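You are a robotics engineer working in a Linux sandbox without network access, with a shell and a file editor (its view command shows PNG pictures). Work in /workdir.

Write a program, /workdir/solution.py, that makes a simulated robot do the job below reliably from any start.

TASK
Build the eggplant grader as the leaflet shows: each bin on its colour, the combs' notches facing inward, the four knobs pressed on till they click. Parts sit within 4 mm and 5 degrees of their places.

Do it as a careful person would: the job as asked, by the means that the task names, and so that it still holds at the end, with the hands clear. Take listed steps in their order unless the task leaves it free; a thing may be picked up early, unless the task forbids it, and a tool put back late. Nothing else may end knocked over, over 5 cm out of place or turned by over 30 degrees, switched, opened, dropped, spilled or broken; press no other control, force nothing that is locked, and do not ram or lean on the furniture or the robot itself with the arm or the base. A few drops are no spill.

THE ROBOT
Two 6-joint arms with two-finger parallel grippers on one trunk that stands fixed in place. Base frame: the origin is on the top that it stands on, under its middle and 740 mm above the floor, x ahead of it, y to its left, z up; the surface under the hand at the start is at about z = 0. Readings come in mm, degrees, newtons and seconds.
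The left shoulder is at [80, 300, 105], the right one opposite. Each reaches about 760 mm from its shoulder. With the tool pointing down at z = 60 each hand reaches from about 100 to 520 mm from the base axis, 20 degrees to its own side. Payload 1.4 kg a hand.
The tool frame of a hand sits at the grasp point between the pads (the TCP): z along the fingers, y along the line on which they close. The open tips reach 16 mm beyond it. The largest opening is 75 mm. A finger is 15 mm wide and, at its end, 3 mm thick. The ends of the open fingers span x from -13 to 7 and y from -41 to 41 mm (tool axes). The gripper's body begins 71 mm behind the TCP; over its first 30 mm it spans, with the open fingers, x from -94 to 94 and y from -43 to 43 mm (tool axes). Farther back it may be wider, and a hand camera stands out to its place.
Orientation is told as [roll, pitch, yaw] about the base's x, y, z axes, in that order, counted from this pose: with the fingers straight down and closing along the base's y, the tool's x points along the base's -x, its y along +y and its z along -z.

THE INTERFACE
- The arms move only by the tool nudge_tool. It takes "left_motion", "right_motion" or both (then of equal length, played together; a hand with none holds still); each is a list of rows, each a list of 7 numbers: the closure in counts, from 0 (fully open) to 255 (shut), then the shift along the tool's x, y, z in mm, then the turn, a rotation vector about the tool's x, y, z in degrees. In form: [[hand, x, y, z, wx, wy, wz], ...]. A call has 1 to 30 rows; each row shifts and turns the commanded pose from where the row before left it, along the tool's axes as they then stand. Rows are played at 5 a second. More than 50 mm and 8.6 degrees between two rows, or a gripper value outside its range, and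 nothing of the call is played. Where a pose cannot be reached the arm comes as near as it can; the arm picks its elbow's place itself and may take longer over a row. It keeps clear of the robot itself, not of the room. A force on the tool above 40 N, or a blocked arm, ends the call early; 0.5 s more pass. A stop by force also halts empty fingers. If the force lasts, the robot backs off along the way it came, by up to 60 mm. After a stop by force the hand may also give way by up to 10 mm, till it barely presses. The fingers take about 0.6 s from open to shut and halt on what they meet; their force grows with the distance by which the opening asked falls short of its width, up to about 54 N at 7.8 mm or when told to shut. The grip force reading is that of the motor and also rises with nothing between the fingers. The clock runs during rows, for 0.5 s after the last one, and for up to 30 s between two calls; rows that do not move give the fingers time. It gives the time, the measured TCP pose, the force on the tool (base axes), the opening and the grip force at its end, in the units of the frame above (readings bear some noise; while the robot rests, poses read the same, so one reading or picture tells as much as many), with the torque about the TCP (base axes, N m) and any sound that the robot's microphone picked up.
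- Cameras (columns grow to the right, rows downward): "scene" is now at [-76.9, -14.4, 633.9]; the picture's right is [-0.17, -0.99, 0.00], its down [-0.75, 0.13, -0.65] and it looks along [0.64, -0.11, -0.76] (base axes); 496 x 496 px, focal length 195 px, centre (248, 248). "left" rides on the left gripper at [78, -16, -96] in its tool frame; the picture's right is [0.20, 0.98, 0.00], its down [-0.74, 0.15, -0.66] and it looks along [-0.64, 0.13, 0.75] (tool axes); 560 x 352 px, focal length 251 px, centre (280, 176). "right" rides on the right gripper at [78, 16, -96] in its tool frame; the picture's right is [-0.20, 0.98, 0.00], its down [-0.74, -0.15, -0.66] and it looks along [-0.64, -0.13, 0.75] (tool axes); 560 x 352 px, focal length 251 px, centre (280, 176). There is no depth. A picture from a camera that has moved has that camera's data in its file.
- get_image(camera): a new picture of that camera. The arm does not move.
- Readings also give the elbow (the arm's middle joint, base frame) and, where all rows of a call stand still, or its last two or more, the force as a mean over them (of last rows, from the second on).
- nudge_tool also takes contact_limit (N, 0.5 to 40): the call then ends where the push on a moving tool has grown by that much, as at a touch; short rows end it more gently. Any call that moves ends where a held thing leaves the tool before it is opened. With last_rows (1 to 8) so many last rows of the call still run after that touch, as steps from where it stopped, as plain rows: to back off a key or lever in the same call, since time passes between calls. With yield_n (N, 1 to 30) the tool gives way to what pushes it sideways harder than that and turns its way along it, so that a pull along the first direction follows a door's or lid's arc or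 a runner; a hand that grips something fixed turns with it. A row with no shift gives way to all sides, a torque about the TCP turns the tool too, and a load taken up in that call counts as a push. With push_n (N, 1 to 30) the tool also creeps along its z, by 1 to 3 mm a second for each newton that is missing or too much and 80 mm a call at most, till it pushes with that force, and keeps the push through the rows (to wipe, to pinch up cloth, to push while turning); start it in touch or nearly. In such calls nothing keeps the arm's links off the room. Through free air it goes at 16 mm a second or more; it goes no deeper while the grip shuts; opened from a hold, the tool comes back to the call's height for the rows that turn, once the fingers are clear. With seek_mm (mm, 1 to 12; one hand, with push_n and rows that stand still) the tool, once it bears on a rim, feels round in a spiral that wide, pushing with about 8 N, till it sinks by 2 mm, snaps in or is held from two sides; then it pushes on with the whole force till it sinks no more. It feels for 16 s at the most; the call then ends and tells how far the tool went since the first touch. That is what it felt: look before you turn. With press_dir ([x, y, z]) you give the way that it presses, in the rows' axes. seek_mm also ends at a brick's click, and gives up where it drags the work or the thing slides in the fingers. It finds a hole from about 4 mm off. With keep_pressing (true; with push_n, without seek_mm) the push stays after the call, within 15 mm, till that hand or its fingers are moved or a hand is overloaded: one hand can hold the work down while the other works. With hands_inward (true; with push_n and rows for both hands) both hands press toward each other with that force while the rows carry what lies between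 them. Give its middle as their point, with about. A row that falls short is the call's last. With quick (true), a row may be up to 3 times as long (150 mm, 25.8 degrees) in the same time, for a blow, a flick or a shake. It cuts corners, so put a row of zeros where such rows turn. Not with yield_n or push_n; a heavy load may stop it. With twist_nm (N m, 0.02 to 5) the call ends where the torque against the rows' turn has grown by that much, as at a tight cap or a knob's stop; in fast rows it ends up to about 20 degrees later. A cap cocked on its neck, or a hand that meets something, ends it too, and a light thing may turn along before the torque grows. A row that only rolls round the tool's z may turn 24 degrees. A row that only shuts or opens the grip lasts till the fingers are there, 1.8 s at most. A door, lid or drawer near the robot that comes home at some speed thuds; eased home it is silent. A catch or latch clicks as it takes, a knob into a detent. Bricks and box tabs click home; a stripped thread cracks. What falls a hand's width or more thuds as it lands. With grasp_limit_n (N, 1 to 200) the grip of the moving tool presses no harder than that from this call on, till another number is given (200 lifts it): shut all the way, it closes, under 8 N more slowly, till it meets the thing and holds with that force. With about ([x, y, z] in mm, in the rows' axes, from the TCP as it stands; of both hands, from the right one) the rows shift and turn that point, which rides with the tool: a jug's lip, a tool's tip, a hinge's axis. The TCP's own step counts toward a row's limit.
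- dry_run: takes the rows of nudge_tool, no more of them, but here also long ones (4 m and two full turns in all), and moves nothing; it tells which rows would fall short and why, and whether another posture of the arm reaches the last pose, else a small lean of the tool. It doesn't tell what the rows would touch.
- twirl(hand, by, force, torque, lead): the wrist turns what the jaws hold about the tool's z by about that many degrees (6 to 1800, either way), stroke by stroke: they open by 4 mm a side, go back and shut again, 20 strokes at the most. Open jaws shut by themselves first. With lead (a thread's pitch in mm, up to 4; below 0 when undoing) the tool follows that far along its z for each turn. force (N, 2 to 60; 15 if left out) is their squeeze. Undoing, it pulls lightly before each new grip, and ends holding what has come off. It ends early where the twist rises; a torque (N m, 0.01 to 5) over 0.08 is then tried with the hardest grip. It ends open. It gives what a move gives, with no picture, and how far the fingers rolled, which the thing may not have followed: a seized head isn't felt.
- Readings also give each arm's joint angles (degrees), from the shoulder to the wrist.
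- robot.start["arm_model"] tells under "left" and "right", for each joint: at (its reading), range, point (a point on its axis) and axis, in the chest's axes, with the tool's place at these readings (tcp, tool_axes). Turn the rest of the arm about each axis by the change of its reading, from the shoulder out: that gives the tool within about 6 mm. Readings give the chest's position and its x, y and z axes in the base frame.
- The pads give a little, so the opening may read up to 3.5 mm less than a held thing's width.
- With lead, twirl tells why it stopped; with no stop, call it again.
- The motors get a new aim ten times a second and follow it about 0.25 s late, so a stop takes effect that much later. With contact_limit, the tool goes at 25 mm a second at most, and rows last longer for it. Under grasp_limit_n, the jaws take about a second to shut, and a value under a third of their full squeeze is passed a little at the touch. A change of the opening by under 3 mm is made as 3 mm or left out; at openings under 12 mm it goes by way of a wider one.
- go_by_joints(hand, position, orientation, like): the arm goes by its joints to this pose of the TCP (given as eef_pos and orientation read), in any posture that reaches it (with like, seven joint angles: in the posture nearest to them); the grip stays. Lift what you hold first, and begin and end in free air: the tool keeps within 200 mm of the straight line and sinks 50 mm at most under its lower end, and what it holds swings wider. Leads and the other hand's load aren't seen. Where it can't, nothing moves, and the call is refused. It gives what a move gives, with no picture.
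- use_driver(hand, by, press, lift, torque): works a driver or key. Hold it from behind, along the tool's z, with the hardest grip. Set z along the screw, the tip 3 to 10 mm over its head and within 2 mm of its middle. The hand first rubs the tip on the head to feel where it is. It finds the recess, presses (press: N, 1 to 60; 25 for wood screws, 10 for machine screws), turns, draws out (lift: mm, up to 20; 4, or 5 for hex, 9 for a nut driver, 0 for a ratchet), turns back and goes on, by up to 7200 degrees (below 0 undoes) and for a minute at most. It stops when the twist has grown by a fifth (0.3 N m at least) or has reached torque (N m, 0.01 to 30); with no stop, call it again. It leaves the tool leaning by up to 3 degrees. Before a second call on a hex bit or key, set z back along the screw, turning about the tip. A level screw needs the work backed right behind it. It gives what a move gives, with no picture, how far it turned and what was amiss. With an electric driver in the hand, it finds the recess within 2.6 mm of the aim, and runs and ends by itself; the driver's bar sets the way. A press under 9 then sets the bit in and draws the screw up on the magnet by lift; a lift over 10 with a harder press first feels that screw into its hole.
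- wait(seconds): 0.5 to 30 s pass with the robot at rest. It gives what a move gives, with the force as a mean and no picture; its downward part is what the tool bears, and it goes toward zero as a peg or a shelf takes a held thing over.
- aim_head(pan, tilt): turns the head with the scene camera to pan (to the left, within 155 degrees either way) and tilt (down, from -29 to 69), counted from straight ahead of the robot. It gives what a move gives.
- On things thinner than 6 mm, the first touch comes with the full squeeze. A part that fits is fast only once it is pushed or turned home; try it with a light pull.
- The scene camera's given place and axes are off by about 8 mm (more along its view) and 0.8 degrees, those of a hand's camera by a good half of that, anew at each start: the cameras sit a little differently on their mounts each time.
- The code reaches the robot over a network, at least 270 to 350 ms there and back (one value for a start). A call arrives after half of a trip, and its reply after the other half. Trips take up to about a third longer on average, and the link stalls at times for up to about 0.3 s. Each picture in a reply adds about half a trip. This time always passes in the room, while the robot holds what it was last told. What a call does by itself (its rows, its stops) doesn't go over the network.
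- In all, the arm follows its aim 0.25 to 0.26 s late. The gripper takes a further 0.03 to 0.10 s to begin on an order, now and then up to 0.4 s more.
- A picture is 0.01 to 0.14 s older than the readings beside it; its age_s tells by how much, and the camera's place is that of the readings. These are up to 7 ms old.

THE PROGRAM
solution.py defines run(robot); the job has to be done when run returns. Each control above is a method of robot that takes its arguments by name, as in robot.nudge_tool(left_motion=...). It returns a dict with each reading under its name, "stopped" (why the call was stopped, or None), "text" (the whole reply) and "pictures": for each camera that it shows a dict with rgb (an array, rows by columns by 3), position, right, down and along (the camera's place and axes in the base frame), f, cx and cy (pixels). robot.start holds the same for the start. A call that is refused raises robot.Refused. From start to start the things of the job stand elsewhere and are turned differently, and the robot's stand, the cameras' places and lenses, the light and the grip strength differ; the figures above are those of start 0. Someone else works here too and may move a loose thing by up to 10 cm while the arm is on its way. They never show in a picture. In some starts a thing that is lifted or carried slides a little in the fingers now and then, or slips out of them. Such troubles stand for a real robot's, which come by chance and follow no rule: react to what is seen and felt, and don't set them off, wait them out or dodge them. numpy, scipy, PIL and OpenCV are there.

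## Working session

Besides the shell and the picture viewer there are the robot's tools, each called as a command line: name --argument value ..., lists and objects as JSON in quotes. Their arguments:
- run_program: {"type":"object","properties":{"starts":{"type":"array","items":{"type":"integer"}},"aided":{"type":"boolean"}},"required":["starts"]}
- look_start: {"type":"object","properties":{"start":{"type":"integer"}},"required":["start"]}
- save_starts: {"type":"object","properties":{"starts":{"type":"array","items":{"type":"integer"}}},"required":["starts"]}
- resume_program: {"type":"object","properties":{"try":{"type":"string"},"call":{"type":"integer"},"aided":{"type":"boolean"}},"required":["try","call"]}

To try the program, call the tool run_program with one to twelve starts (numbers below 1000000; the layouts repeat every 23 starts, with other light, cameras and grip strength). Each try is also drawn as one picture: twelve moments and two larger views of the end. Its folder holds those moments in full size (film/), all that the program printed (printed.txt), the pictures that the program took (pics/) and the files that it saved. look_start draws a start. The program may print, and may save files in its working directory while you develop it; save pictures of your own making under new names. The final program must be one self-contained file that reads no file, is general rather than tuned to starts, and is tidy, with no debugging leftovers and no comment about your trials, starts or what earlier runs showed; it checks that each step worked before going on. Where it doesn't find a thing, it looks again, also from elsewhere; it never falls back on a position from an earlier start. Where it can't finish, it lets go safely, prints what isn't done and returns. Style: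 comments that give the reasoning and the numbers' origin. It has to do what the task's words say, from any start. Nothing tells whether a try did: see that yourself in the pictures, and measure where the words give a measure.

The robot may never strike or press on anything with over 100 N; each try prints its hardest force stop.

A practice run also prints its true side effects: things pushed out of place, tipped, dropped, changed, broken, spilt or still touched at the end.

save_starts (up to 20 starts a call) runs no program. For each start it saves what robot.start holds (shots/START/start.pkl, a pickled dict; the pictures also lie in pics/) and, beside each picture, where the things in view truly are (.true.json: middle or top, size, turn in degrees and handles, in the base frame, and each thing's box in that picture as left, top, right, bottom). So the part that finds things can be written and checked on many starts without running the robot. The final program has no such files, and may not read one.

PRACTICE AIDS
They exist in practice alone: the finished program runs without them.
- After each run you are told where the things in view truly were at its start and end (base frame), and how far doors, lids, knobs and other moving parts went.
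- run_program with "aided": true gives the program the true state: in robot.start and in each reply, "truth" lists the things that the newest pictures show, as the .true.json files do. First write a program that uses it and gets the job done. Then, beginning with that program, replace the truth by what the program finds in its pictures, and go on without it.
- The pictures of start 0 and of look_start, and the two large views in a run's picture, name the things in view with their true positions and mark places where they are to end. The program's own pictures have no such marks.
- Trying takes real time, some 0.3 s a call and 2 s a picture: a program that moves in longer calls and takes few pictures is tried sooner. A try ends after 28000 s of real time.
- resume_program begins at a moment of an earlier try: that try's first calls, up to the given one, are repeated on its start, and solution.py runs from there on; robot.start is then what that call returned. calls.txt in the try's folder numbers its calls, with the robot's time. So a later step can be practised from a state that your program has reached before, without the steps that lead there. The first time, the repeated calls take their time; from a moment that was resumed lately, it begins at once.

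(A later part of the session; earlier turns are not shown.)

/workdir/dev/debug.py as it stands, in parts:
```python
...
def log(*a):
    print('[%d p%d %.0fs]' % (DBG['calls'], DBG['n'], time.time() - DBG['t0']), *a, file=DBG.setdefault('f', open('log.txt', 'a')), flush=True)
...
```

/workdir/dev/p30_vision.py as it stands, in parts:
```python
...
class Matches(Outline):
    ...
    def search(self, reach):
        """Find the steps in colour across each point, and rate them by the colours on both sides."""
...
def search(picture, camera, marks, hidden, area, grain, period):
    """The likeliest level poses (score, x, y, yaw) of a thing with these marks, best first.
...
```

run_program --starts '[1013,1015,1018,1021,1023,1026,1029,1032]' --aided true

```text
start 1013: the program ran to its end; ended at 1483 s after 740 calls; force stops 0; side effects: none; picture: runs/055_start1013/film.png
truly, at the start (base frame, mm): grader base middle [327.0, -106.0, 16.0], turned -96.0 degrees; size bin middle [245.0, -436.0, 20.0], turned -83.0 degrees; size bin middle [315.0, -338.0, 20.0], turned -88.0 degrees; size bin middle [156.0, -586.0, 20.0], turned -20.0 degrees; size bin middle [416.0, -444.0, 20.0], turned -90.0 degrees; tall comb middle [277.0, 163.0, 72.0], turned -90.0 degrees; keeper bar middle [248.0, 239.0, 7.0], turned -102.0 degrees; short comb middle [277.0, 109.0, 60.0], turned -90.0 degrees; keeper bar middle [272.0, 367.0, 7.0], turned -131.0 degrees; grading rod middle [552.0, 236.0, 18.0], turned -168.0 degrees; grading rod middle [582.0, 242.0, 18.0], turned -168.0 degrees; grading rod middle [613.0, 248.0, 18.0], turned -168.0 degrees; grading rod middle [643.0, 254.0, 18.0], turned -168.0 degrees; push knob middle [501.0, -262.0, 9.0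], turned -34.0 degrees; push knob middle [625.0, -425.0, 9.0], turned 104.0 degrees; push knob middle [502.0, -119.0, 9.0], turned 154.0 degrees
truly, at the end (base frame, mm): grader base middle [329.0, -107.0, 16.0], turned -95.0 degrees; size bin middle [338.0, -17.0, 32.0], turned -95.0 degrees; size bin middle [335.0, -77.0, 32.0], turned -95.0 degrees; size bin middle [327.0, -137.0, 32.0], turned 85.0 degrees; size bin middle [321.0, -199.0, 32.0], turned 85.0 degrees; tall comb middle [341.0, 31.0, 76.0], turned -95.0 degrees; keeper bar middle [317.0, -246.0, 99.0], turned 85.0 degrees; short comb middle [317.0, -246.0, 64.0], turned -95.0 degrees; keeper bar middle [341.0, 31.0, 124.0], turned 85.0 degrees; grading rod middle [268.0, -103.0, 97.0], turned 20.0 degrees; grading rod middle [310.0, -107.0, 97.0], turned 163.0 degrees; grading rod middle [391.0, -114.0, 97.0], turned 31.0 degrees; grading rod middle [351.0, -110.0, 97.0], turned 167.0 degrees; push knob middle [625.0, -425.0, 9.0], turned 104.0 degrees; push knob middle [502.0, -119.0, 9.0], turned 154.0 degrees; comb holder middle [277.0, 135.0, 11.0], turned -90.0 degrees
the hand does not get to the rod; trying anew
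the keeper bar slipped out; trying anew
DONE ['knob', 'knob', 'knob', 'knob'] calls 740

start 1015: the program ran to its end; ended at 1798 s after 878 calls; force stops 0; side effects: none; picture: runs/055_start1015/film.png
truly, at the start (base frame, mm): grader base middle [363.0, -64.0, 16.0], turned -89.0 degrees; size bin middle [210.0, -381.0, 20.0], turned -77.0 degrees; size bin middle [318.0, -284.0, 20.0], turned -86.0 degrees; size bin middle [272.0, -534.0, 20.0], turned 79.0 degrees; size bin middle [625.0, -414.0, 20.0], turned 130.0 degrees; tall comb middle [327.0, 214.0, 72.0], turned -87.0 degrees; keeper bar middle [247.0, 330.0, 7.0], turned -95.0 degrees; short comb middle [330.0, 160.0, 60.0], turned -87.0 degrees; keeper bar middle [402.0, 375.0, 7.0], turned -6.0 degrees; grading rod middle [507.0, 316.0, 18.0], turned 165.0 degrees; grading rod middle [537.0, 308.0, 18.0], turned 165.0 degrees; grading rod middle [567.0, 299.0, 18.0], turned 165.0 degrees; grading rod middle [596.0, 291.0, 18.0], turned 165.0 degrees; push knob middle [471.0, -329.0, 9.0], turned -174.0 degrees; push knob middle [474.0, -268.0, 9.0], turned 105.0 degrees; push knob middle [507.0, -175.0, 9.0], turned -90.0 degrees
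truly, at the end (base frame, mm): grader base middle [364.0, -64.0, 16.0], turned -89.0 degrees; size bin middle [361.0, 27.0, 32.0], turned -89.0 degrees; size bin middle [365.0, -33.0, 32.0], turned -88.0 degrees; size bin middle [365.0, -94.0, 32.0], turned -89.0 degrees; size bin middle [365.0, -156.0, 32.0], turned -90.0 degrees; tall comb middle [360.0, 75.0, 76.0], turned -89.0 degrees; keeper bar middle [362.0, -201.0, 119.0], turned 90.0 degrees; short comb middle [361.0, -202.0, 84.0], turned -90.0 degrees; keeper bar middle [359.0, 75.0, 124.0], turned -89.0 degrees; grading rod middle [341.0, -63.0, 107.0], turned 5.0 degrees; grading rod middle [422.0, -63.0, 107.0], turned 7.0 degrees; grading rod middle [380.0, -63.0, 107.0], turned 3.0 degrees; grading rod middle [299.0, -64.0, 107.0], turned -5.0 degrees; push knob middle [349.0, -423.0, 9.0], turned -142.0 degrees; comb holder middle [329.0, 187.0, 11.0], turned -88.0 degrees; rod rest middle [551.0, 304.0, 9.0], turned -105.0 degrees
truly, parts that move: desk fan speed dial turns from 0 (shut) to 120 (open) degrees: 0 at the start, 0 to 0 on the way, 0 at the end
DONE ['white comb', 'rod', 'rod', 'rod', 'rod', 'knob', 'knob', 'knob', 'knob'] calls 878

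start 1018: the program ran to its end; ended at 1469 s after 741 calls; force stops 0; side effects: none; picture: runs/055_start1018/film.png
truly, at the start (base frame, mm): grader base middle [309.0, -105.0, 16.0], turned -89.0 degrees; size bin middle [254.0, -433.0, 20.0], turned -81.0 degrees; size bin middle [215.0, -327.0, 20.0], turned 79.0 degrees; size bin middle [466.0, -570.0, 20.0], turned -151.0 degrees; size bin middle [525.0, -433.0, 20.0], turned -90.0 degrees; tall comb middle [306.0, 169.0, 72.0], turned -85.0 degrees; keeper bar middle [328.0, 234.0, 7.0], turned -90.0 degrees; short comb middle [311.0, 115.0, 60.0], turned -85.0 degrees; keeper bar middle [335.0, 369.0, 7.0], turned -151.0 degrees; grading rod middle [497.0, 284.0, 18.0], turned 164.0 degrees; grading rod middle [526.0, 276.0, 18.0], turned 164.0 degrees; grading rod middle [556.0, 267.0, 18.0], turned 164.0 degrees; grading rod middle [586.0, 259.0, 18.0], turned 164.0 degrees; push knob middle [213.0, -535.0, 9.0], turned 34.0 degrees; push knob middle [493.0, -228.0, 9.0], turned -137.0 degrees; push knob middle [424.0, -353.0, 9.0], turned -126.0 degrees
truly, at the end (base frame, mm): grader base middle [309.0, -105.0, 16.0], turned -89.0 degrees; size bin middle [308.0, -13.0, 32.0], turned -89.0 degrees; size bin middle [308.0, -73.0, 32.0], turned -89.0 degrees; size bin middle [307.0, -135.0, 32.0], turned -89.0 degrees; size bin middle [310.0, -195.0, 32.0], turned 91.0 degrees; tall comb middle [307.0, 34.0, 76.0], turned -89.0 degrees; keeper bar middle [311.0, -243.0, 99.0], turned 91.0 degrees; short comb middle [311.0, -244.0, 64.0], turned -89.0 degrees; keeper bar middle [306.0, 34.0, 124.0], turned -89.0 degrees; grading rod middle [371.0, -106.0, 97.0],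 turned 17.0 degrees; grading rod middle [289.0, -106.0, 97.0], turned 4.0 degrees; grading rod middle [331.0, -105.0, 97.0], turned 13.0 degrees; grading rod middle [248.0, -107.0, 97.0], turned 26.0 degrees; push knob middle [213.0, -535.0, 9.0], turned 34.0 degrees; comb holder middle [308.0, 141.0, 11.0], turned -85.0 degrees; rod rest middle [542.0, 271.0, 9.0], turned -106.0 degrees
truly, parts that move: desk fan speed dial turns from 0 (shut) to 120 (open) degrees: 0 at the start, 0 to 0 on the way, 0 at the end
DONE ['knob', 'knob', 'knob', 'knob'] calls 741

start 1021: the program ran to its end; ended at 2975 s after 1100 calls; force stops 0; side effects: gr keeper0 is still touched; picture: runs/055_start1021/film.png
truly, at the start (base frame, mm): grader base middle [216.0, 4.0, 16.0], turned 91.0 degrees; size bin middle [266.0, -319.0, 20.0], turned -82.0 degrees; size bin middle [282.0, -214.0, 20.0], turned -87.0 degrees; size bin middle [226.0, -468.0, 20.0], turned 118.0 degrees; size bin middle [527.0, -414.0, 20.0], turned 154.0 degrees; tall comb middle [274.0, 283.0, 72.0], turned -81.0 degrees; keeper bar middle [330.0, 343.0, 7.0], turned -90.0 degrees; short comb middle [280.0, 229.0, 60.0], turned -81.0 degrees; keeper bar middle [276.0, 400.0, 7.0], turned 86.0 degrees; grading rod middle [574.0, 351.0, 18.0], turned 155.0 degrees; grading rod middle [602.0, 338.0, 18.0], turned 155.0 degrees; grading rod middle [630.0, 325.0, 18.0], turned 155.0 degrees; grading rod middle [658.0, 312.0, 18.0], turned 155.0 degrees; push knob middle [446.0, 64.0, 9.0], turned -88.0 degrees; push knob middle [383.0, 65.0, 9.0], turned 146.0 degrees; push knob middle [460.0, -264.0, 9.0], turned 173.0 degrees
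truly, at the end (base frame, mm): grader base middle [216.0, 4.0, 16.0], turned 91.0 degrees; size bin middle [219.0, -86.0, 32.0], turned -89.0 degrees; size bin middle [217.0, -25.0, 32.0], turned -89.0 degrees; size bin middle [216.0, 36.0, 32.0], turned 91.0 degrees; size bin middle [216.0, 97.0, 32.0], turned -89.0 degrees; tall comb middle [218.0, -134.0, 76.0], turned 91.0 degrees; keeper bar middle [214.0, 149.0, 207.0], turned 104.0 degrees; short comb middle [238.0, 162.0, 84.0], turned 99.0 degrees; keeper bar middle [217.0, 147.0, 118.0], turned -80.0 degrees; grading rod middle [167.0, 9.0, 107.0], turned 0.0 degrees; grading rod middle [273.0, 17.0, 57.0], turned -8.0 degrees; grading rod middle [209.0, 10.0, 107.0], turned -4.0 degrees; grading rod middle [238.0, 12.0, 81.0], turned -53.0 degrees; push knob middle [446.0, 64.0, 9.0], turned -88.0 degrees; push knob middle [383.0, 65.0, 9.0], turned 146.0 degrees; comb holder middle [276.0, 256.0, 11.0], turned -81.0 degrees
the left arm is blocked; trying anew
no room to put the keeper bar down; trying anew
the keeper bar is not in its place
not found: keeper bar; trying anew
.nudge_tool(**{self.name + "_motion": rows[first:first + 30]}, **options)
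  File "solution.py", line 3140, in call
    if DBG['calls'] > globals().get('CAP', 1500): raise RuntimeError('call cap')
                                                  ^^^^^^^^^^^^^^^^^^^^^^^^^^^^^^
RuntimeError: call cap

calls 1101

start 1023: the program ran to its end; ended at 1426 s after 684 calls; force stops 0; side effects: none; picture: runs/055_start1023/film.png
truly, at the start (base frame, mm): grader base middle [320.0, -112.0, 16.0], turned -156.0 degrees; size bin middle [291.0, -403.0, 20.0], turned -92.0 degrees; size bin middle [300.0, -327.0, 20.0], turned -90.0 degrees; size bin middle [249.0, -570.0, 20.0], turned -19.0 degrees; size bin middle [574.0, -487.0, 20.0], turned -84.0 degrees; tall comb middle [316.0, 163.0, 72.0], turned -98.0 degrees; keeper bar middle [225.0, 248.0, 7.0], turned -85.0 degrees; short comb middle [309.0, 109.0, 60.0], turned -98.0 degrees; keeper bar middle [323.0, 329.0, 7.0], turned -93.0 degrees; grading rod middle [542.0, 248.0, 18.0], turned 175.0 degrees; grading rod middle [573.0, 246.0, 18.0], turned 175.0 degrees; grading rod middle [604.0, 243.0, 18.0], turned 175.0 degrees; grading rod middle [635.0, 240.0, 18.0], turned 175.0 degrees; push knob middle [420.0, -504.0, 9.0], turned 105.0 degrees; push knob middle [463.0, -365.0, 9.0], turned -94.0 degrees; push knob middle [424.0, -328.0, 9.0], turned -162.0 degrees
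truly, at the end (base frame, mm): grader base middle [320.0, -112.0, 16.0], turned -156.0 degrees; size bin middle [404.0, -76.0, 32.0], turned -156.0 degrees; size bin middle [349.0, -98.0, 32.0], turned -155.0 degrees; size bin middle [294.0, -125.0, 32.0], turned -156.0 degrees; size bin middle [236.0, -149.0, 32.0], turned 24.0 degrees; tall comb middle [447.0, -55.0, 76.0], turned -156.0 degrees; keeper bar middle [193.0, -169.0, 99.0], turned -156.0 degrees; short comb middle [193.0, -169.0, 64.0], turned -156.0 degrees; keeper bar middle [447.0, -55.0, 124.0], turned -156.0 degrees; grading rod middle [327.0, -131.0, 97.0], turned -59.0 degrees; grading rod middle [346.0, -168.0, 97.0], turned -55.0 degrees; grading rod middle [293.0, -56.0, 97.0], turned -67.0 degrees; grading rod middle [310.0, -94.0, 97.0], turned -63.0 degrees; push knob middle [420.0, -504.0, 9.0], turned 105.0 degrees; push knob middle [463.0, -365.0, 9.0], turned -94.0 degrees; push knob middle [424.0, -328.0, 9.0], turned -162.0 degrees
the keeper bar slipped out; trying anew
DONE ['knob', 'knob', 'knob', 'knob'] calls 684

start 1026: the program ran to its end; ended at 1679 s after 871 calls; force stops 0; side effects: none; picture: runs/055_start1026/film.png
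truly, at the start (base frame, mm): grader base middle [355.0, -102.0, 16.0], turned -90.0 degrees; size bin middle [224.0, -416.0, 20.0], turned -86.0 degrees; size bin middle [290.0, -325.0, 20.0], turned -83.0 degrees; size bin middle [186.0, -545.0, 20.0], turned 49.0 degrees; size bin middle [471.0, -458.0, 20.0], turned -86.0 degrees; tall comb middle [336.0, 156.0, 72.0], turned -90.0 degrees; keeper bar middle [241.0, 224.0, 7.0], turned -85.0 degrees; short comb middle [336.0, 102.0, 60.0], turned -90.0 degrees; keeper bar middle [338.0, 334.0, 7.0], turned 89.0 degrees; grading rod middle [506.0, 224.0, 18.0], turned -177.0 degrees; grading rod middle [537.0, 225.0, 18.0], turned -177.0 degrees; grading rod middle [568.0, 227.0, 18.0], turned -177.0 degrees; grading rod middle [598.0, 228.0, 18.0], turned -177.0 degrees; push knob middle [359.0, -427.0, 9.0], turned -29.0 degrees; push knob middle [419.0, -320.0, 9.0], turned 25.0 degrees; push knob middle [458.0, -382.0, 9.0], turned -70.0 degrees
truly, at the end (base frame, mm): grader base middle [355.0, -102.0, 16.0], turned -90.0 degrees; size bin middle [356.0, -12.0, 32.0], turned -90.0 degrees; size bin middle [355.0, -71.0, 32.0], turned -90.0 degrees; size bin middle [355.0, -131.0, 32.0], turned 90.0 degrees; size bin middle [355.0, -193.0, 32.0], turned -90.0 degrees; tall comb middle [349.0, 35.0, 96.0], turned -89.0 degrees; keeper bar middle [356.0, -244.0, 99.0], turned 90.0 degrees; short comb middle [356.0, -243.0, 64.0], turned -90.0 degrees; keeper bar middle [349.0, 27.0, 143.0], turned 91.0 degrees; grading rod middle [374.0, -107.0, 107.0], turned 138.0 degrees; grading rod middle [292.0, -108.0, 107.0], turned 45.0 degrees; grading rod middle [333.0, -107.0, 107.0], turned 162.0 degrees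; grading rod middle [415.0, -108.0, 107.0], turned 141.0 degrees; push knob middle [359.0, -427.0, 9.0], turned -29.0 degrees; push knob middle [419.0, -320.0, 9.0], turned 25.0 degrees; push knob middle [458.0, -382.0, 9.0], turned -70.0 degrees
DONE ['green comb', 'rod', 'rod', 'rod', 'rod', 'knob', 'knob', 'knob', 'knob'] calls 871

start 1029: the program ran to its end; ended at 1697 s after 804 calls; force stops 0; side effects: none; picture: runs/055_start1029/film.png
truly, at the start (base frame, mm): grader base middle [354.0, -98.0, 16.0], turned -89.0 degrees; size bin middle [246.0, -459.0, 20.0], turned 93.0 degrees; size bin middle [276.0, -366.0, 20.0], turned -87.0 degrees; size bin middle [308.0, -585.0, 20.0], turned 118.0 degrees; size bin middle [536.0, -448.0, 20.0], turned -92.0 degrees; tall comb middle [265.0, 160.0, 72.0], turned -91.0 degrees; keeper bar middle [316.0, 373.0, 7.0], turned -93.0 degrees; short comb middle [264.0, 106.0, 60.0], turned -91.0 degrees; keeper bar middle [259.0, 319.0, 7.0], turned -86.0 degrees; grading rod middle [543.0, 215.0, 18.0], turned -154.0 degrees; grading rod middle [571.0, 228.0, 18.0], turned -154.0 degrees; grading rod middle [599.0, 242.0, 18.0], turned -154.0 degrees; grading rod middle [627.0, 255.0, 18.0], turned -154.0 degrees; push knob middle [428.0, -414.0, 9.0], turned -121.0 degrees; push knob middle [439.0, -339.0, 9.0], turned -135.0 degrees; push knob middle [481.0, -565.0, 9.0], turned -68.0 degrees
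truly, at the end (base frame, mm): grader base middle [354.0, -98.0, 16.0], turned -89.0 degrees; size bin middle [353.0, -8.0, 32.0], turned 90.0 degrees; size bin middle [354.0, -67.0, 32.0], turned -89.0 degrees; size bin middle [354.0, -128.0, 32.0], turned -89.0 degrees; size bin middle [356.0, -190.0, 32.0], turned -89.0 degrees; tall comb middle [353.0, 41.0, 76.0], turned -89.0 degrees; keeper bar middle [353.0, 41.0, 124.0], turned -89.0 degrees; short comb middle [356.0, -237.0, 64.0], turned -89.0 degrees; keeper bar middle [356.0, -237.0, 99.0], turned 91.0 degrees; grading rod middle [293.0, -100.0, 97.0], turned 26.0 degrees; grading rod middle [335.0, -99.0, 97.0], turned 148.0 degrees; grading rod middle [376.0, -99.0, 97.0], turned 173.0 degrees; grading rod middle [417.0, -99.0, 97.0], turned 37.0 degrees; push knob middle [428.0, -414.0, 9.0], turned -121.0 degrees; push knob middle [439.0, -339.0, 9.0], turned -135.0 degrees; push knob middle [481.0, -565.0, 9.0], turned -68.0 degrees
the rod is not in its place
the rod slipped out; trying anew
DONE ['knob', 'knob', 'knob', 'knob'] calls 804

start 1032: the program ran to its end; ended at 3063 s after 1100 calls; force stops 0; side effects: none; picture: runs/055_start1032/film.png
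truly, at the start (base frame, mm): grader base middle [355.0, -102.0, 16.0], turned -90.0 degrees; size bin middle [286.0, -410.0, 20.0], turned -97.0 degrees; size bin middle [362.0, -321.0, 20.0], turned -88.0 degrees; size bin middle [182.0, -565.0, 20.0], turned 68.0 degrees; size bin middle [560.0, -459.0, 20.0], turned 70.0 degrees; tall comb middle [299.0, 182.0, 72.0], turned -84.0 degrees; keeper bar middle [342.0, 247.0, 7.0], turned -87.0 degrees; short comb middle [305.0, 129.0, 60.0], turned -84.0 degrees; keeper bar middle [303.0, 372.0, 7.0], turned 35.0 degrees; grading rod middle [534.0, 276.0, 18.0], turned 157.0 degrees; grading rod middle [562.0, 264.0, 18.0], turned 157.0 degrees; grading rod middle [591.0, 252.0, 18.0], turned 157.0 degrees; grading rod middle [619.0, 239.0, 18.0], turned 157.0 degrees; push knob middle [509.0, -252.0, 9.0], turned 110.0 degrees; push knob middle [446.0, -520.0, 9.0], turned -61.0 degrees; push knob middle [142.0, -204.0, 9.0], turned -145.0 degrees
truly, at the end (base frame, mm): grader base middle [355.0, -102.0, 16.0], turned -90.0 degrees; size bin middle [356.0, -13.0, 32.0], turned -90.0 degrees; size bin middle [355.0, -71.0, 32.0], turned -90.0 degrees; size bin middle [353.0, -133.0, 32.0], turned -90.0 degrees; size bin middle [355.0, -193.0, 32.0], turned 90.0 degrees; tall comb middle [389.0, 89.0, 64.0], turned -91.0 degrees; short comb middle [355.0, -241.0, 64.0], turned -90.0 degrees; keeper bar middle [345.0, 69.0, 24.0], turned -90.0 degrees; grading rod middle [372.0, -103.0, 70.0], turned -9.0 degrees; grading rod middle [331.0, -103.0, 70.0], turned -7.0 degrees; grading rod middle [291.0, -104.0, 70.0], turned -17.0 degrees; grading rod middle [412.0, -104.0, 70.0], turned 2.0 degrees; push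 knob middle [446.0, -520.0, 9.0], turned -61.0 degrees; push knob middle [142.0, -204.0, 9.0], turned -145.0 degrees; desk fan speed dial middle [449.0, 732.0, 127.0], turned to 0.0 degrees (shut 0.0, open 120.0); desk fan middle [515.0, 708.0, 280.0], turned -110.0 degrees
truly, parts that move: desk fan speed dial turns from 0 (shut) to 120 (open) degrees: 0 at the start, 0 to 0 on the way, 0 at the end
the keeper bar is not in its place
the keeper bar is not in its place
not found: keeper bar; trying anew
.nudge_tool(**{self.name + "_motion": rows[first:first + 30]}, **options)
  File "solution.py", line 3140, in call
    if DBG['calls'] > globals().get('CAP', 1500): raise RuntimeError('call cap')
                                                  ^^^^^^^^^^^^^^^^^^^^^^^^^^^^^^
RuntimeError: call cap

calls 1101
```

```bash
cd /workdir; cat > dev/t_jam.py <<'E'
import glob,sys,re
for f in sorted(glob.glob('/workdir/runs/%03d_start*/log.txt'%int(sys.argv[1]))):
    print('==',f.split('/')[3]); line=''
    for l in open(f):
        if 'JAM' not in l: continue
        c=l.split()[0][1:]
        s=re.sub(r' +',' ',l.split('JAM')[1].strip()).replace('[ ','[').replace('.0,',',').replace('.0]',']').replace("'",'').replace('belief z','b').replace('keeper z','k').replace('tall c z','T').replace('short z','S').replace(' tilt ','t').replace('seated ','').replace(' eyes 2','').replace(', ',',')
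        s=re.sub(r'(\d)\.\d(?=[ \]])',r'\1',s)
        if s.startswith('bad'):
            if line: print(line)
            line=c+' '+s
        else: line+=' | '+s.replace('share ','').replace('levelled','lev').replace('lifted','up')
    print(line)
E
python3 dev/t_jam.py 55
```

```text
== 055_start1013
602 bad 0 False F 13 [k[95,131]t6,S[12,115]t0] b [9 15] | 0.82 [22 3] | 0.46 [8. 22.] | lev [k[104,131]t4,S[12,123]t2] b [21. 16.] | up [k[128,161]t5,S[42,147]t0] b [51 40]
651 bad 1 False F 13 [k[96,127]t6,S[12,136]t6] b [8 12] | 0.72 [21 4] | 0.47 [3 21. ] | lev [k[110,128]t5,S[12,137]t7] b [21 21] | up [k[144,162]t5,S[12,136]t6] b [55 55]
691 bad 0 False F 8 [k[108,131]t3,S[12,116]t0] b [6 13] | 0.34 [20 0] | 0.82 [0 21] | lev [k[115,142]t4,S[12,116]t0] b [20 20] | up [k[142,177]t6,S[12,116]t0] b [54 48]
== 055_start1015
488 bad 0 False F 13 [T[12,141]t0,k[140,155]t3] b [26 17] | 0.84 [23 23] | 0.84 [24. 23] | lev [T[12,141]t0,k[140,155]t1] b [24 24] | up [T[12,141]t0,k[166,188]t3] b [51 57]
519 bad 1 False F 8 [T[12,141]t2,k[129,155]t3] b [13 20] | 0.52 [21 20] | 0.80 [12 23] | lev [T[12,141]t1,k[140,155]t2] b [23 24] | up [T[12,141]t1,k[171,189]t3] b [57 55]
557 bad 1 False F 10 [T[12,141]t1,k[121,156]t6] b [15 11] | 0.27 [22 8] | 0.84 [4 23] | lev [T[12,141]t0,k[135,155]t2] b [21 22. ] | up [T[12,141]t0,k[169,190]t3] b [55 56]
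670 bad 0 True F 6 [k[92,117]t4,S[12,116]t0] b [1 5] | up [k[129,158]t4,S[12,116]t0] b [43 43]
694 bad 1 False F 10 [k[95,131]t6,S[12,116]t0] b [12 8] | 0.56 [21 9. ] | 0.86 [3 22] | lev [k[105,131]t4,S[12,125]t3] b [17 20] | up [k[125,161]t6,S[41,145]t1] b [38 50]
733 bad 1 False F 16 [k[134,150]t2,S[30,137]t7] b [16 32] | 0.88 [23 28] | 0.85 [23 25] | lev [k[133,154]t5,S[31,136]t5] b [28 29] | up [k[167,197]t7,S[31,136]t3] b [71 65. ]
== 055_start1018
450 bad 0 False F 15 [T[12,141]t1,k[140,155]t3] b [24 17] | 0.84 [23 23] | 0.84 [23 23] | lev [T[12,141]t0,k[140,155]t3] b [24 23] | up [T[12,141]t0,k[169,188]t4] b [54 57]
481 bad 1 False F 10 [T[12,141]t1,k[131,155]t3] b [13 21] | 0.59 [21 23] | 0.83 [13 23] | lev [T[12,141]t1,k[140,156]t3] b [24 24] | up [T[12,141]t1,k[171,190]t4] b [57 56]
510 bad 1 False F 10 [T[12,141]t1,k[130,155]t3] b [13 21] | 0.56 [21 20] | 0.82 [13 23] | lev [T[12,141]t1,k[131,150]t3] b [19 15] | up [T[12,141]t1,k[161,183]t4] b [51 45]
605 bad 0 False F 11 [k[96,131]t6,S[12,116]t0] b [6 11] | 0.88 [22 4. ] | 0.45 [2 22] | lev [k[104,131]t3,S[12,123]t2] b [20 15] | up [k[127,161]t6,S[42,146]t1] b [50 38]
648 bad 1 False F 9 [k[108,130]t2,S[12,116]t0] b [5 14. ] | 0.39 [22 3] | 0.91 [-3 22] | lev [k[114,148]t6,S[12,116]t0] b [21 22] | up [k[144,185]t8,S[12,116]t0] b [58 53]
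688 bad 1 False F 18 [k[115,130]t1,S[12,115]t0] b [23 12] | 0.89 [22 20] | 0.89 [21 22] | lev [k[115,131]t0,S[12,116]t0] b [23 22] | up [k[142,167]t3,S[12,116]t0] b [50 57]
== 055_start1021
518 bad 0 False F 15 [S[12,116]t0,k[96,131]t6] b [8 11] | 0.86 [22 3] | 0.37 [-9 23] | lev [S[12,127]t3,k[107,131]t3] b [22 17] | up [S[42,153]t3,k[133,161]t5] b [52 43]
556 bad 1 False F 14 [S[30,136]t7,k[115,149]t5] b [12 10] | 0.72 [18 12] | 0.73 [14 18] | lev [S[29,137]t9,k[115,149]t8] b [16 19] | up [S[59,166]t10,k[142,183]t11] b [44 52]
584 bad 0 True F -1 [S[31,136]t1,k[124,181]t15] b [-0 -1] | up [S[31,136]t1,k[124,181]t15] b [-0 -1]
== 055_start1023
462 bad 0 False F 6 [T[12,141]t0,k[124,156]t5] b [9 14] | 0.85 [23 8. ] | 0.28 [10 22] | lev [T[12,141]t0,k[139,155]t1] b [23 23] | up [T[12,141]t0,k[166,186]t2] b [54 50]
497 bad 1 False F 5 [T[12,141]t0,k[132,155]t3] b [14. 20] | 0.51 [21 22] | 0.86 [14 23] | lev [T[12,141]t0,k[140,155]t0] b [23 23] | up [T[12,141]t0,k[171,188]t1] b [57. 54]
523 bad 0 False F 6 [T[12,141]t0,k[126,156]t4] b [9 15] | 0.84 [23 9] | 0.27 [11 22] | lev [T[12,141]t0,k[139,155]t1] b [23 23] | up [T[12,141]t0,k[161,182]t2] b [50 46. ]
== 055_start1026
427 bad 0 False F 13 [T[12,141]t1,k[140,155]t3] b [16 26] | 0.84 [23 23] | 0.85 [24 23] | lev [T[12,141]t0,k[141,155]t0] b [24 24] | up [T[12,141]t0,k[167,185]t1] b [55 51]
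458 bad 1 False F 8 [T[12,141]t1,k[121,156]t6] b [14 10] | 0.24 [22 11] | 0.80 [5 23] | lev [T[12,148]t2,k[128,156]t4] b [16 21] | up [T[35,165]t3,k[144,181]t7] b [33 46]
491 bad 1 False F 6 [T[31,161]t8,k[137,175]t10] b [7 16] | 0.28 [22 6] | 0.78 [4 23. ] | lev [T[31,161]t8,k[147,168]t12] b [17 14] | up [T[31,161]t8,k[176,201]t13] b [50 43]
648 bad 0 False F 16 [k[115,130]t3,S[12,116]t0] b [15 24] | 0.82 [22 21] | 0.82 [20 22] | lev [k[115,130]t1,S[12,116]t0] b [22 22] | up [k[147,163]t1,S[12,116]t1] b [56 54]
680 bad 1 False F 10 [k[96,131]t6,S[12,116]t0] b [9 15] | 0.47 [21 3] | 0.87 [3 22] | lev [k[112,130]t1,S[12,131]t5] b [20 23. ] | up [k[148,163]t0,S[12,116]t0] b [56 55]
710 bad 1 False F 12 [k[96,131]t6,S[12,116]t0] b [10 15] | 0.49 [23 4] | 0.84 [4. 22] | lev [k[111,130]t1,S[12,130]t4] b [20 22] | up [k[141,155]t0,S[37,160]t6] b [50. 48]
== 055_start1029
508 bad 0 False F 8 [T[12,141]t0,k[128,156]t4] b [12 21] | 0.62 [21 19] | 0.85 [10 23. ] | lev [T[12,141]t0,k[140,155]t1] b [22 23] | up [T[12,141]t0,k[167,185]t1] b [53 50]
536 bad 1 False F 9 [T[12,141]t1,k[131,155]t4] b [13 21] | 0.74 [21 19] | 0.87 [12 23. ] | lev [T[12,141]t1,k[138,154]t1] b [21 21] | up [T[12,141]t1,k[170,188]t1] b [55 53]
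565 bad 0 False F 11 [T[12,141]t0,k[140,155]t2] b [26 18. ] | 0.85 [23. 22] | 0.86 [23 22] | lev [T[12,141]t0,k[140,155]t1] b [24 23] | up [T[12,141]t0,k[167,187]t3] b [51 55]
666 bad 0 False F 13 [S[12,116]t0,k[96,131]t6] b [9 15] | 0.88 [23 4. ] | 0.36 [9 22] | lev [S[12,125]t3,k[105,131]t3] b [21 17] | up [S[41,145]t0,k[125,160]t6] b [50 37]
715 bad 1 False F 7 [S[12,116]t0,k[101,130]t4] b [5 15] | 0.36 [22 -5] | 0.66 [-8 26] | lev [S[12,116]t0,k[114,153]t7] b [26 26] | up [S[12,116]t0,k[149,199]t10] b [71 62]
757 bad 1 False F 16 [S[12,116]t0,k[115,130]t1] b [26 15] | 0.85 [22. 21] | 0.83 [21 22] | lev [S[12,116]t0,k[115,130]t1] b [23 22] | up [S[12,116]t0,k[137,162]t3] b [46. 53]
== 055_start1032
463 bad 0 False F 9 [T[12,141]t0,k[121,156]t6] b [10 17] | 0.81 [25 4. ] | 0.28 [14 22] | lev [T[12,146]t1,k[126,156]t4] b [22 16] | up [T[32,164]t1,k[141,179]t8] b [45 32]
512 bad 1 True F -1 [k[112,137]t7] b [-3 -3] | up [k[160,184]t7] b [43 43]
534 bad 0 True F 0 [k[114,139]t6] b [-0 -1] | up [k[162,186]t5] b [47 47. ]
```

```bash
cd /workdir; cat > dev/t_feel.py <<'E'
# hand's error at the second sink of keepers: forced misses (run 55) against true hits (other runs)
import glob,re,sys,numpy as np
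def vec(s): return np.array([float(v) for v in re.findall(r'-?\d+\.?\d*',s)])
def feel(l,ax):
    e=vec(re.search(r'err \[(.*?)\]',l).group(1)); F=vec(re.search(r'F \[(.*?)\]',l).group(1))
    return e[2],abs(e[3:5]@ax)*np.pi/180*94,F[2]
neg=[];pos=[]
for f in sorted(glob.glob('/workdir/runs/0[3-9][0-9]_start*/log.txt')):
    run=f.split('/')[3]; L=open(f).read().split('\n')
    seats=[vec(l.split('->')[1]) for l in L if 'INSTALL keeper' in l and 'nan' not in l]
    hi=[s for s in seats if s[2]>110];lo=[s for s in seats if 85<s[2]<100]
    if not hi or not lo: continue
    ax=(hi[-1]-lo[-1])[:2];ax/=np.linalg.norm(ax)
    cur='';gos=[]
    for i,l in enumerate(L):
        if 'INSTALL' in l: cur=l
        if 'keeper' not in cur: continue
        if '    go ' in l: gos.append(l)
        if 'ENDS IN 2' in l: neg.append((run,*feel(gos[-1],ax),*feel(next(x for x in L[i:] if '    go ' in x),ax)[:1]))
        if 'JAM bad' in l:
            k=2 if 'seated True' in l else 3
            pos.append((run,l.split()[0],*feel(gos[-k-1],ax),re.sub(r'\.0','',l.split('JAM')[1])[:20],re.search(r'keeper z(\[.*?\])',l).group(1)))
N=np.array([n[1:] for n in neg]);print('hits',len(N))
for name,v in (('z',N[:,0]),('rot',N[:,1]),('z+rot',N[:,0]+N[:,1]),('F',N[:,2])): print(name,np.percentile(v,[0,10,50,75,90,97,100]).round(1))
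for p in pos: print(p[0][9:],p[1],'z %.1f rot %.1f sum %.1f F %.1f'%(p[2],p[3],p[2]+p[3],p[4]),p[5],p[6])
E
python3 dev/t_feel.py
```

```text
hits 116
z [-3.1 -1.1  0.1  0.6  1.   1.6  3. ]
rot [0.  0.  0.2 0.5 0.7 0.8 1. ]
z+rot [-2.3 -1.1  0.4  1.   1.4  2.1  3.2]
F [-1.4 -0.7 -0.1  0.2  0.6  1.   1.6]
1013 [602 z 3.3 rot 0.8 sum 4.1 F 5.5  bad 0 seated False  [95.0, 131.0]
1013 [651 z 4.3 rot 1.0 sum 5.3 F 4.6  bad 1 seated False  [96.0, 127.0]
1013 [691 z 6.8 rot 4.9 sum 11.7 F 7.3  bad 0 seated False  [108.0, 131.0]
1015 [488 z 9.2 rot 3.1 sum 12.3 F 3.9  bad 0 seated False  [140.0, 155.0]
1015 [519 z 4.5 rot 1.3 sum 5.8 F 2.9  bad 1 seated False  [129.0, 155.0]
1015 [557 z 7.2 rot 0.9 sum 8.1 F 4.0  bad 1 seated False  [121.0, 156.0]
1015 [670 z 11.0 rot 2.3 sum 13.3 F 9.2  bad 0 seated True F [92.0, 117.0]
1015 [694 z 3.5 rot 0.5 sum 4.0 F 2.2  bad 1 seated False  [95.0, 131.0]
1015 [733 z 11.5 rot 3.8 sum 15.3 F 8.4  bad 1 seated False  [134.0, 150.0]
1018 [450 z 9.8 rot 3.0 sum 12.8 F 7.1  bad 0 seated False  [140.0, 155.0]
1018 [481 z 5.7 rot 1.5 sum 7.2 F 1.9  bad 1 seated False  [131.0, 155.0]
1018 [510 z 5.0 rot 1.7 sum 6.7 F 6.4  bad 1 seated False  [130.0, 155.0]
1018 [605 z 1.6 rot 0.5 sum 2.1 F 4.8  bad 0 seated False  [96.0, 131.0]
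1018 [648 z 7.3 rot 2.0 sum 9.3 F 10.8  bad 1 seated False  [108.0, 130.0]
1018 [688 z 7.1 rot 3.1 sum 10.2 F 8.6  bad 1 seated False  [115.0, 130.0]
1021 [518 z 7.0 rot 1.1 sum 8.1 F 8.8  bad 0 seated False  [96.0, 131.0]
1021 [556 z 5.0 rot 0.4 sum 5.4 F 2.2  bad 1 seated False  [115.0, 149.0]
1021 [584 z 2.4 rot 0.5 sum 2.9 F -0.2  bad 0 seated True F [124.0, 181.0]
1023 [462 z 8.1 rot 2.2 sum 10.3 F 5.0  bad 0 seated False  [124.0, 156.0]
1023 [497 z 4.7 rot 0.8 sum 5.5 F -1.0  bad 1 seated False  [132.0, 155.0]
1023 [523 z 8.8 rot 2.3 sum 11.1 F 3.4  bad 0 seated False  [126.0, 156.0]
1026 [427 z 8.4 rot 1.0 sum 9.4 F 5.4  bad 0 seated False  [140.0, 155.0]
1026 [458 z 7.6 rot 1.1 sum 8.7 F 3.0  bad 1 seated False  [121.0, 156.0]
1026 [491 z 4.3 rot 1.6 sum 5.9 F 2.1  bad 1 seated False  [137.0, 175.0]
1026 [648 z 7.3 rot 1.8 sum 9.1 F 8.0  bad 0 seated False  [115.0, 130.0]
1026 [680 z 3.9 rot 1.0 sum 4.9 F 2.3  bad 1 seated False  [96.0, 131.0]
1026 [710 z 4.6 rot 1.0 sum 5.6 F 2.0  bad 1 seated False  [96.0, 131.0]
1029 [508 z 4.2 rot 1.7 sum 5.9 F 4.2  bad 0 seated False  [128.0, 156.0]
1029 [536 z 4.8 rot 1.5 sum 6.3 F 1.6  bad 1 seated False  [131.0, 155.0]
1029 [565 z 9.3 rot 2.6 sum 11.9 F 3.8  bad 0 seated False  [140.0, 155.0]
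1029 [666 z 3.7 rot 0.8 sum 4.5 F 5.7  bad 0 seated False  [96.0, 131.0]
1029 [715 z 7.2 rot 3.3 sum 10.5 F 5.5  bad 1 seated False  [101.0, 130.0]
1029 [757 z 7.9 rot 2.3 sum 10.2 F 7.8  bad 1 seated False  [115.0, 130.0]
1032 [463 z 6.9 rot 1.6 sum 8.5 F 6.6  bad 0 seated False  [121.0, 156.0]
1032 [512 z -3.3 rot 0.3 sum -3.0 F -1.0  bad 1 seated True F [112.0, 137.0]
1032 [534 z 0.0 rot 0.0 sum 0.0 F -0.3  bad 0 seated True F [114.0, 139.0]
```

```bash
cd /workdir && cat > dev/t_feel2.py <<'E'
import glob,re,sys,numpy as np,collections
def vec(s): return np.array([float(v) for v in re.findall(r'-?\d+\.?\d*',s)])
def feel(l): return vec(re.search(r'err \[(.*?)\]',l).group(1))[2],vec(re.search(r'F \[(.*?)\]',l).group(1))[2]
C=collections.defaultdict(list)
for f in sorted(glob.glob('/workdir/runs/0[3-4][0-9]_start*/log.txt')):
    run=f.split('/')[3]; L=open(f).read().split('\n'); cur='';go=None;end=None;hb=False;first=None
    for i,l in enumerate(L):
        if 'INSTALL' in l: cur='keeper' if 'keeper' in l else 'knob' if 'knob' in l else ''; first=None; end=None
        if not cur: continue
        if ' move ' in l and 'direct' not in l: cur=''
        if '    go ' in l:
            go=feel(l)
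            if end is None: first=go[1]
        if 'hover' in l: end=int(re.search(r'hover (\d)',l).group(1)); hb=False
        if 'HELD BACK' in l: hb=True
        if 'ENDS IN' in l and end is not None:
            n=int(re.search(r'ENDS IN (\d)',l).group(1))
            C[cur,end,'HB' if hb else 'in' if n>end else 'out'].append((*go,go[1]-first,run,l.split()[0]))
for k in sorted(C):
    A=np.array([c[:3] for c in C[k]]);p=[0,10,50,90,97,100]
    print(k,len(A),'z',np.percentile(A[:,0],p).round(1),'F',np.percentile(A[:,1],p).round(1),'dF',np.percentile(A[:,2],p).round(1))
    if k[2]=='in': print('    ',[c for c in C[k] if c[1]>2.2])
E
python3 dev/t_feel2.py | sed 's/np.float64//g' | cut -c1-600
```

```text
('keeper', 0, 'HB') 19 z [3.5 3.8 5.2 6.1 6.6 6.8] F [0.8 1.1 2.3 4.8 5.3 5.6] dF [1.6 2.1 3.1 4.8 5.4 5.7]
('keeper', 0, 'in') 103 z [-1.8 -0.7  0.3  1.7  2.2  2.5] F [-1.7 -0.8  0.1  0.8  1.1  1.8] dF [-1.6 -0.7  0.6  1.6  2.1  2.2]
     []
('keeper', 0, 'out') 2 z [0.6 0.7 0.9 1.1 1.2 1.2] F [0.4 0.4 0.4 0.5 0.5 0.5] dF [-0.1 -0.1 -0.  -0.  -0.   0. ]
('keeper', 1, 'HB') 26 z [3.1 4.1 5.3 8.3 8.6 8.7] F [0.7 1.4 2.5 4.3 4.8 5.3] dF [1.1 1.9 2.7 5.  6.  6.4]
('keeper', 1, 'in') 101 z [-3.1 -1.   0.1  1.1  1.6  3. ] F [-1.4 -0.7 -0.1  0.7  1.   1.6] dF [-1.3 -0.8  0.3  1.4  2.   2.5]
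     []
('knob', 0, 'HB') 63 z [5.4 5.8 6.2 6.8 8.  9.4] F [0.8 1.9 3.1 4.7 4.9 5.8] dF [0.3 1.6 3.2 5.  5.7 6.1]
('knob', 0, 'in') 193 z [-1.8 -0.9  0.3  1.4  2.2  3. ] F [-1.2 -0.1  0.4  1.2  1.6  3. ] dF [-1.9 -0.7  0.4  1.6  2.3  4.4]
     [((0.7), (3.0), (4.4), '030_start70', '[814')]
```

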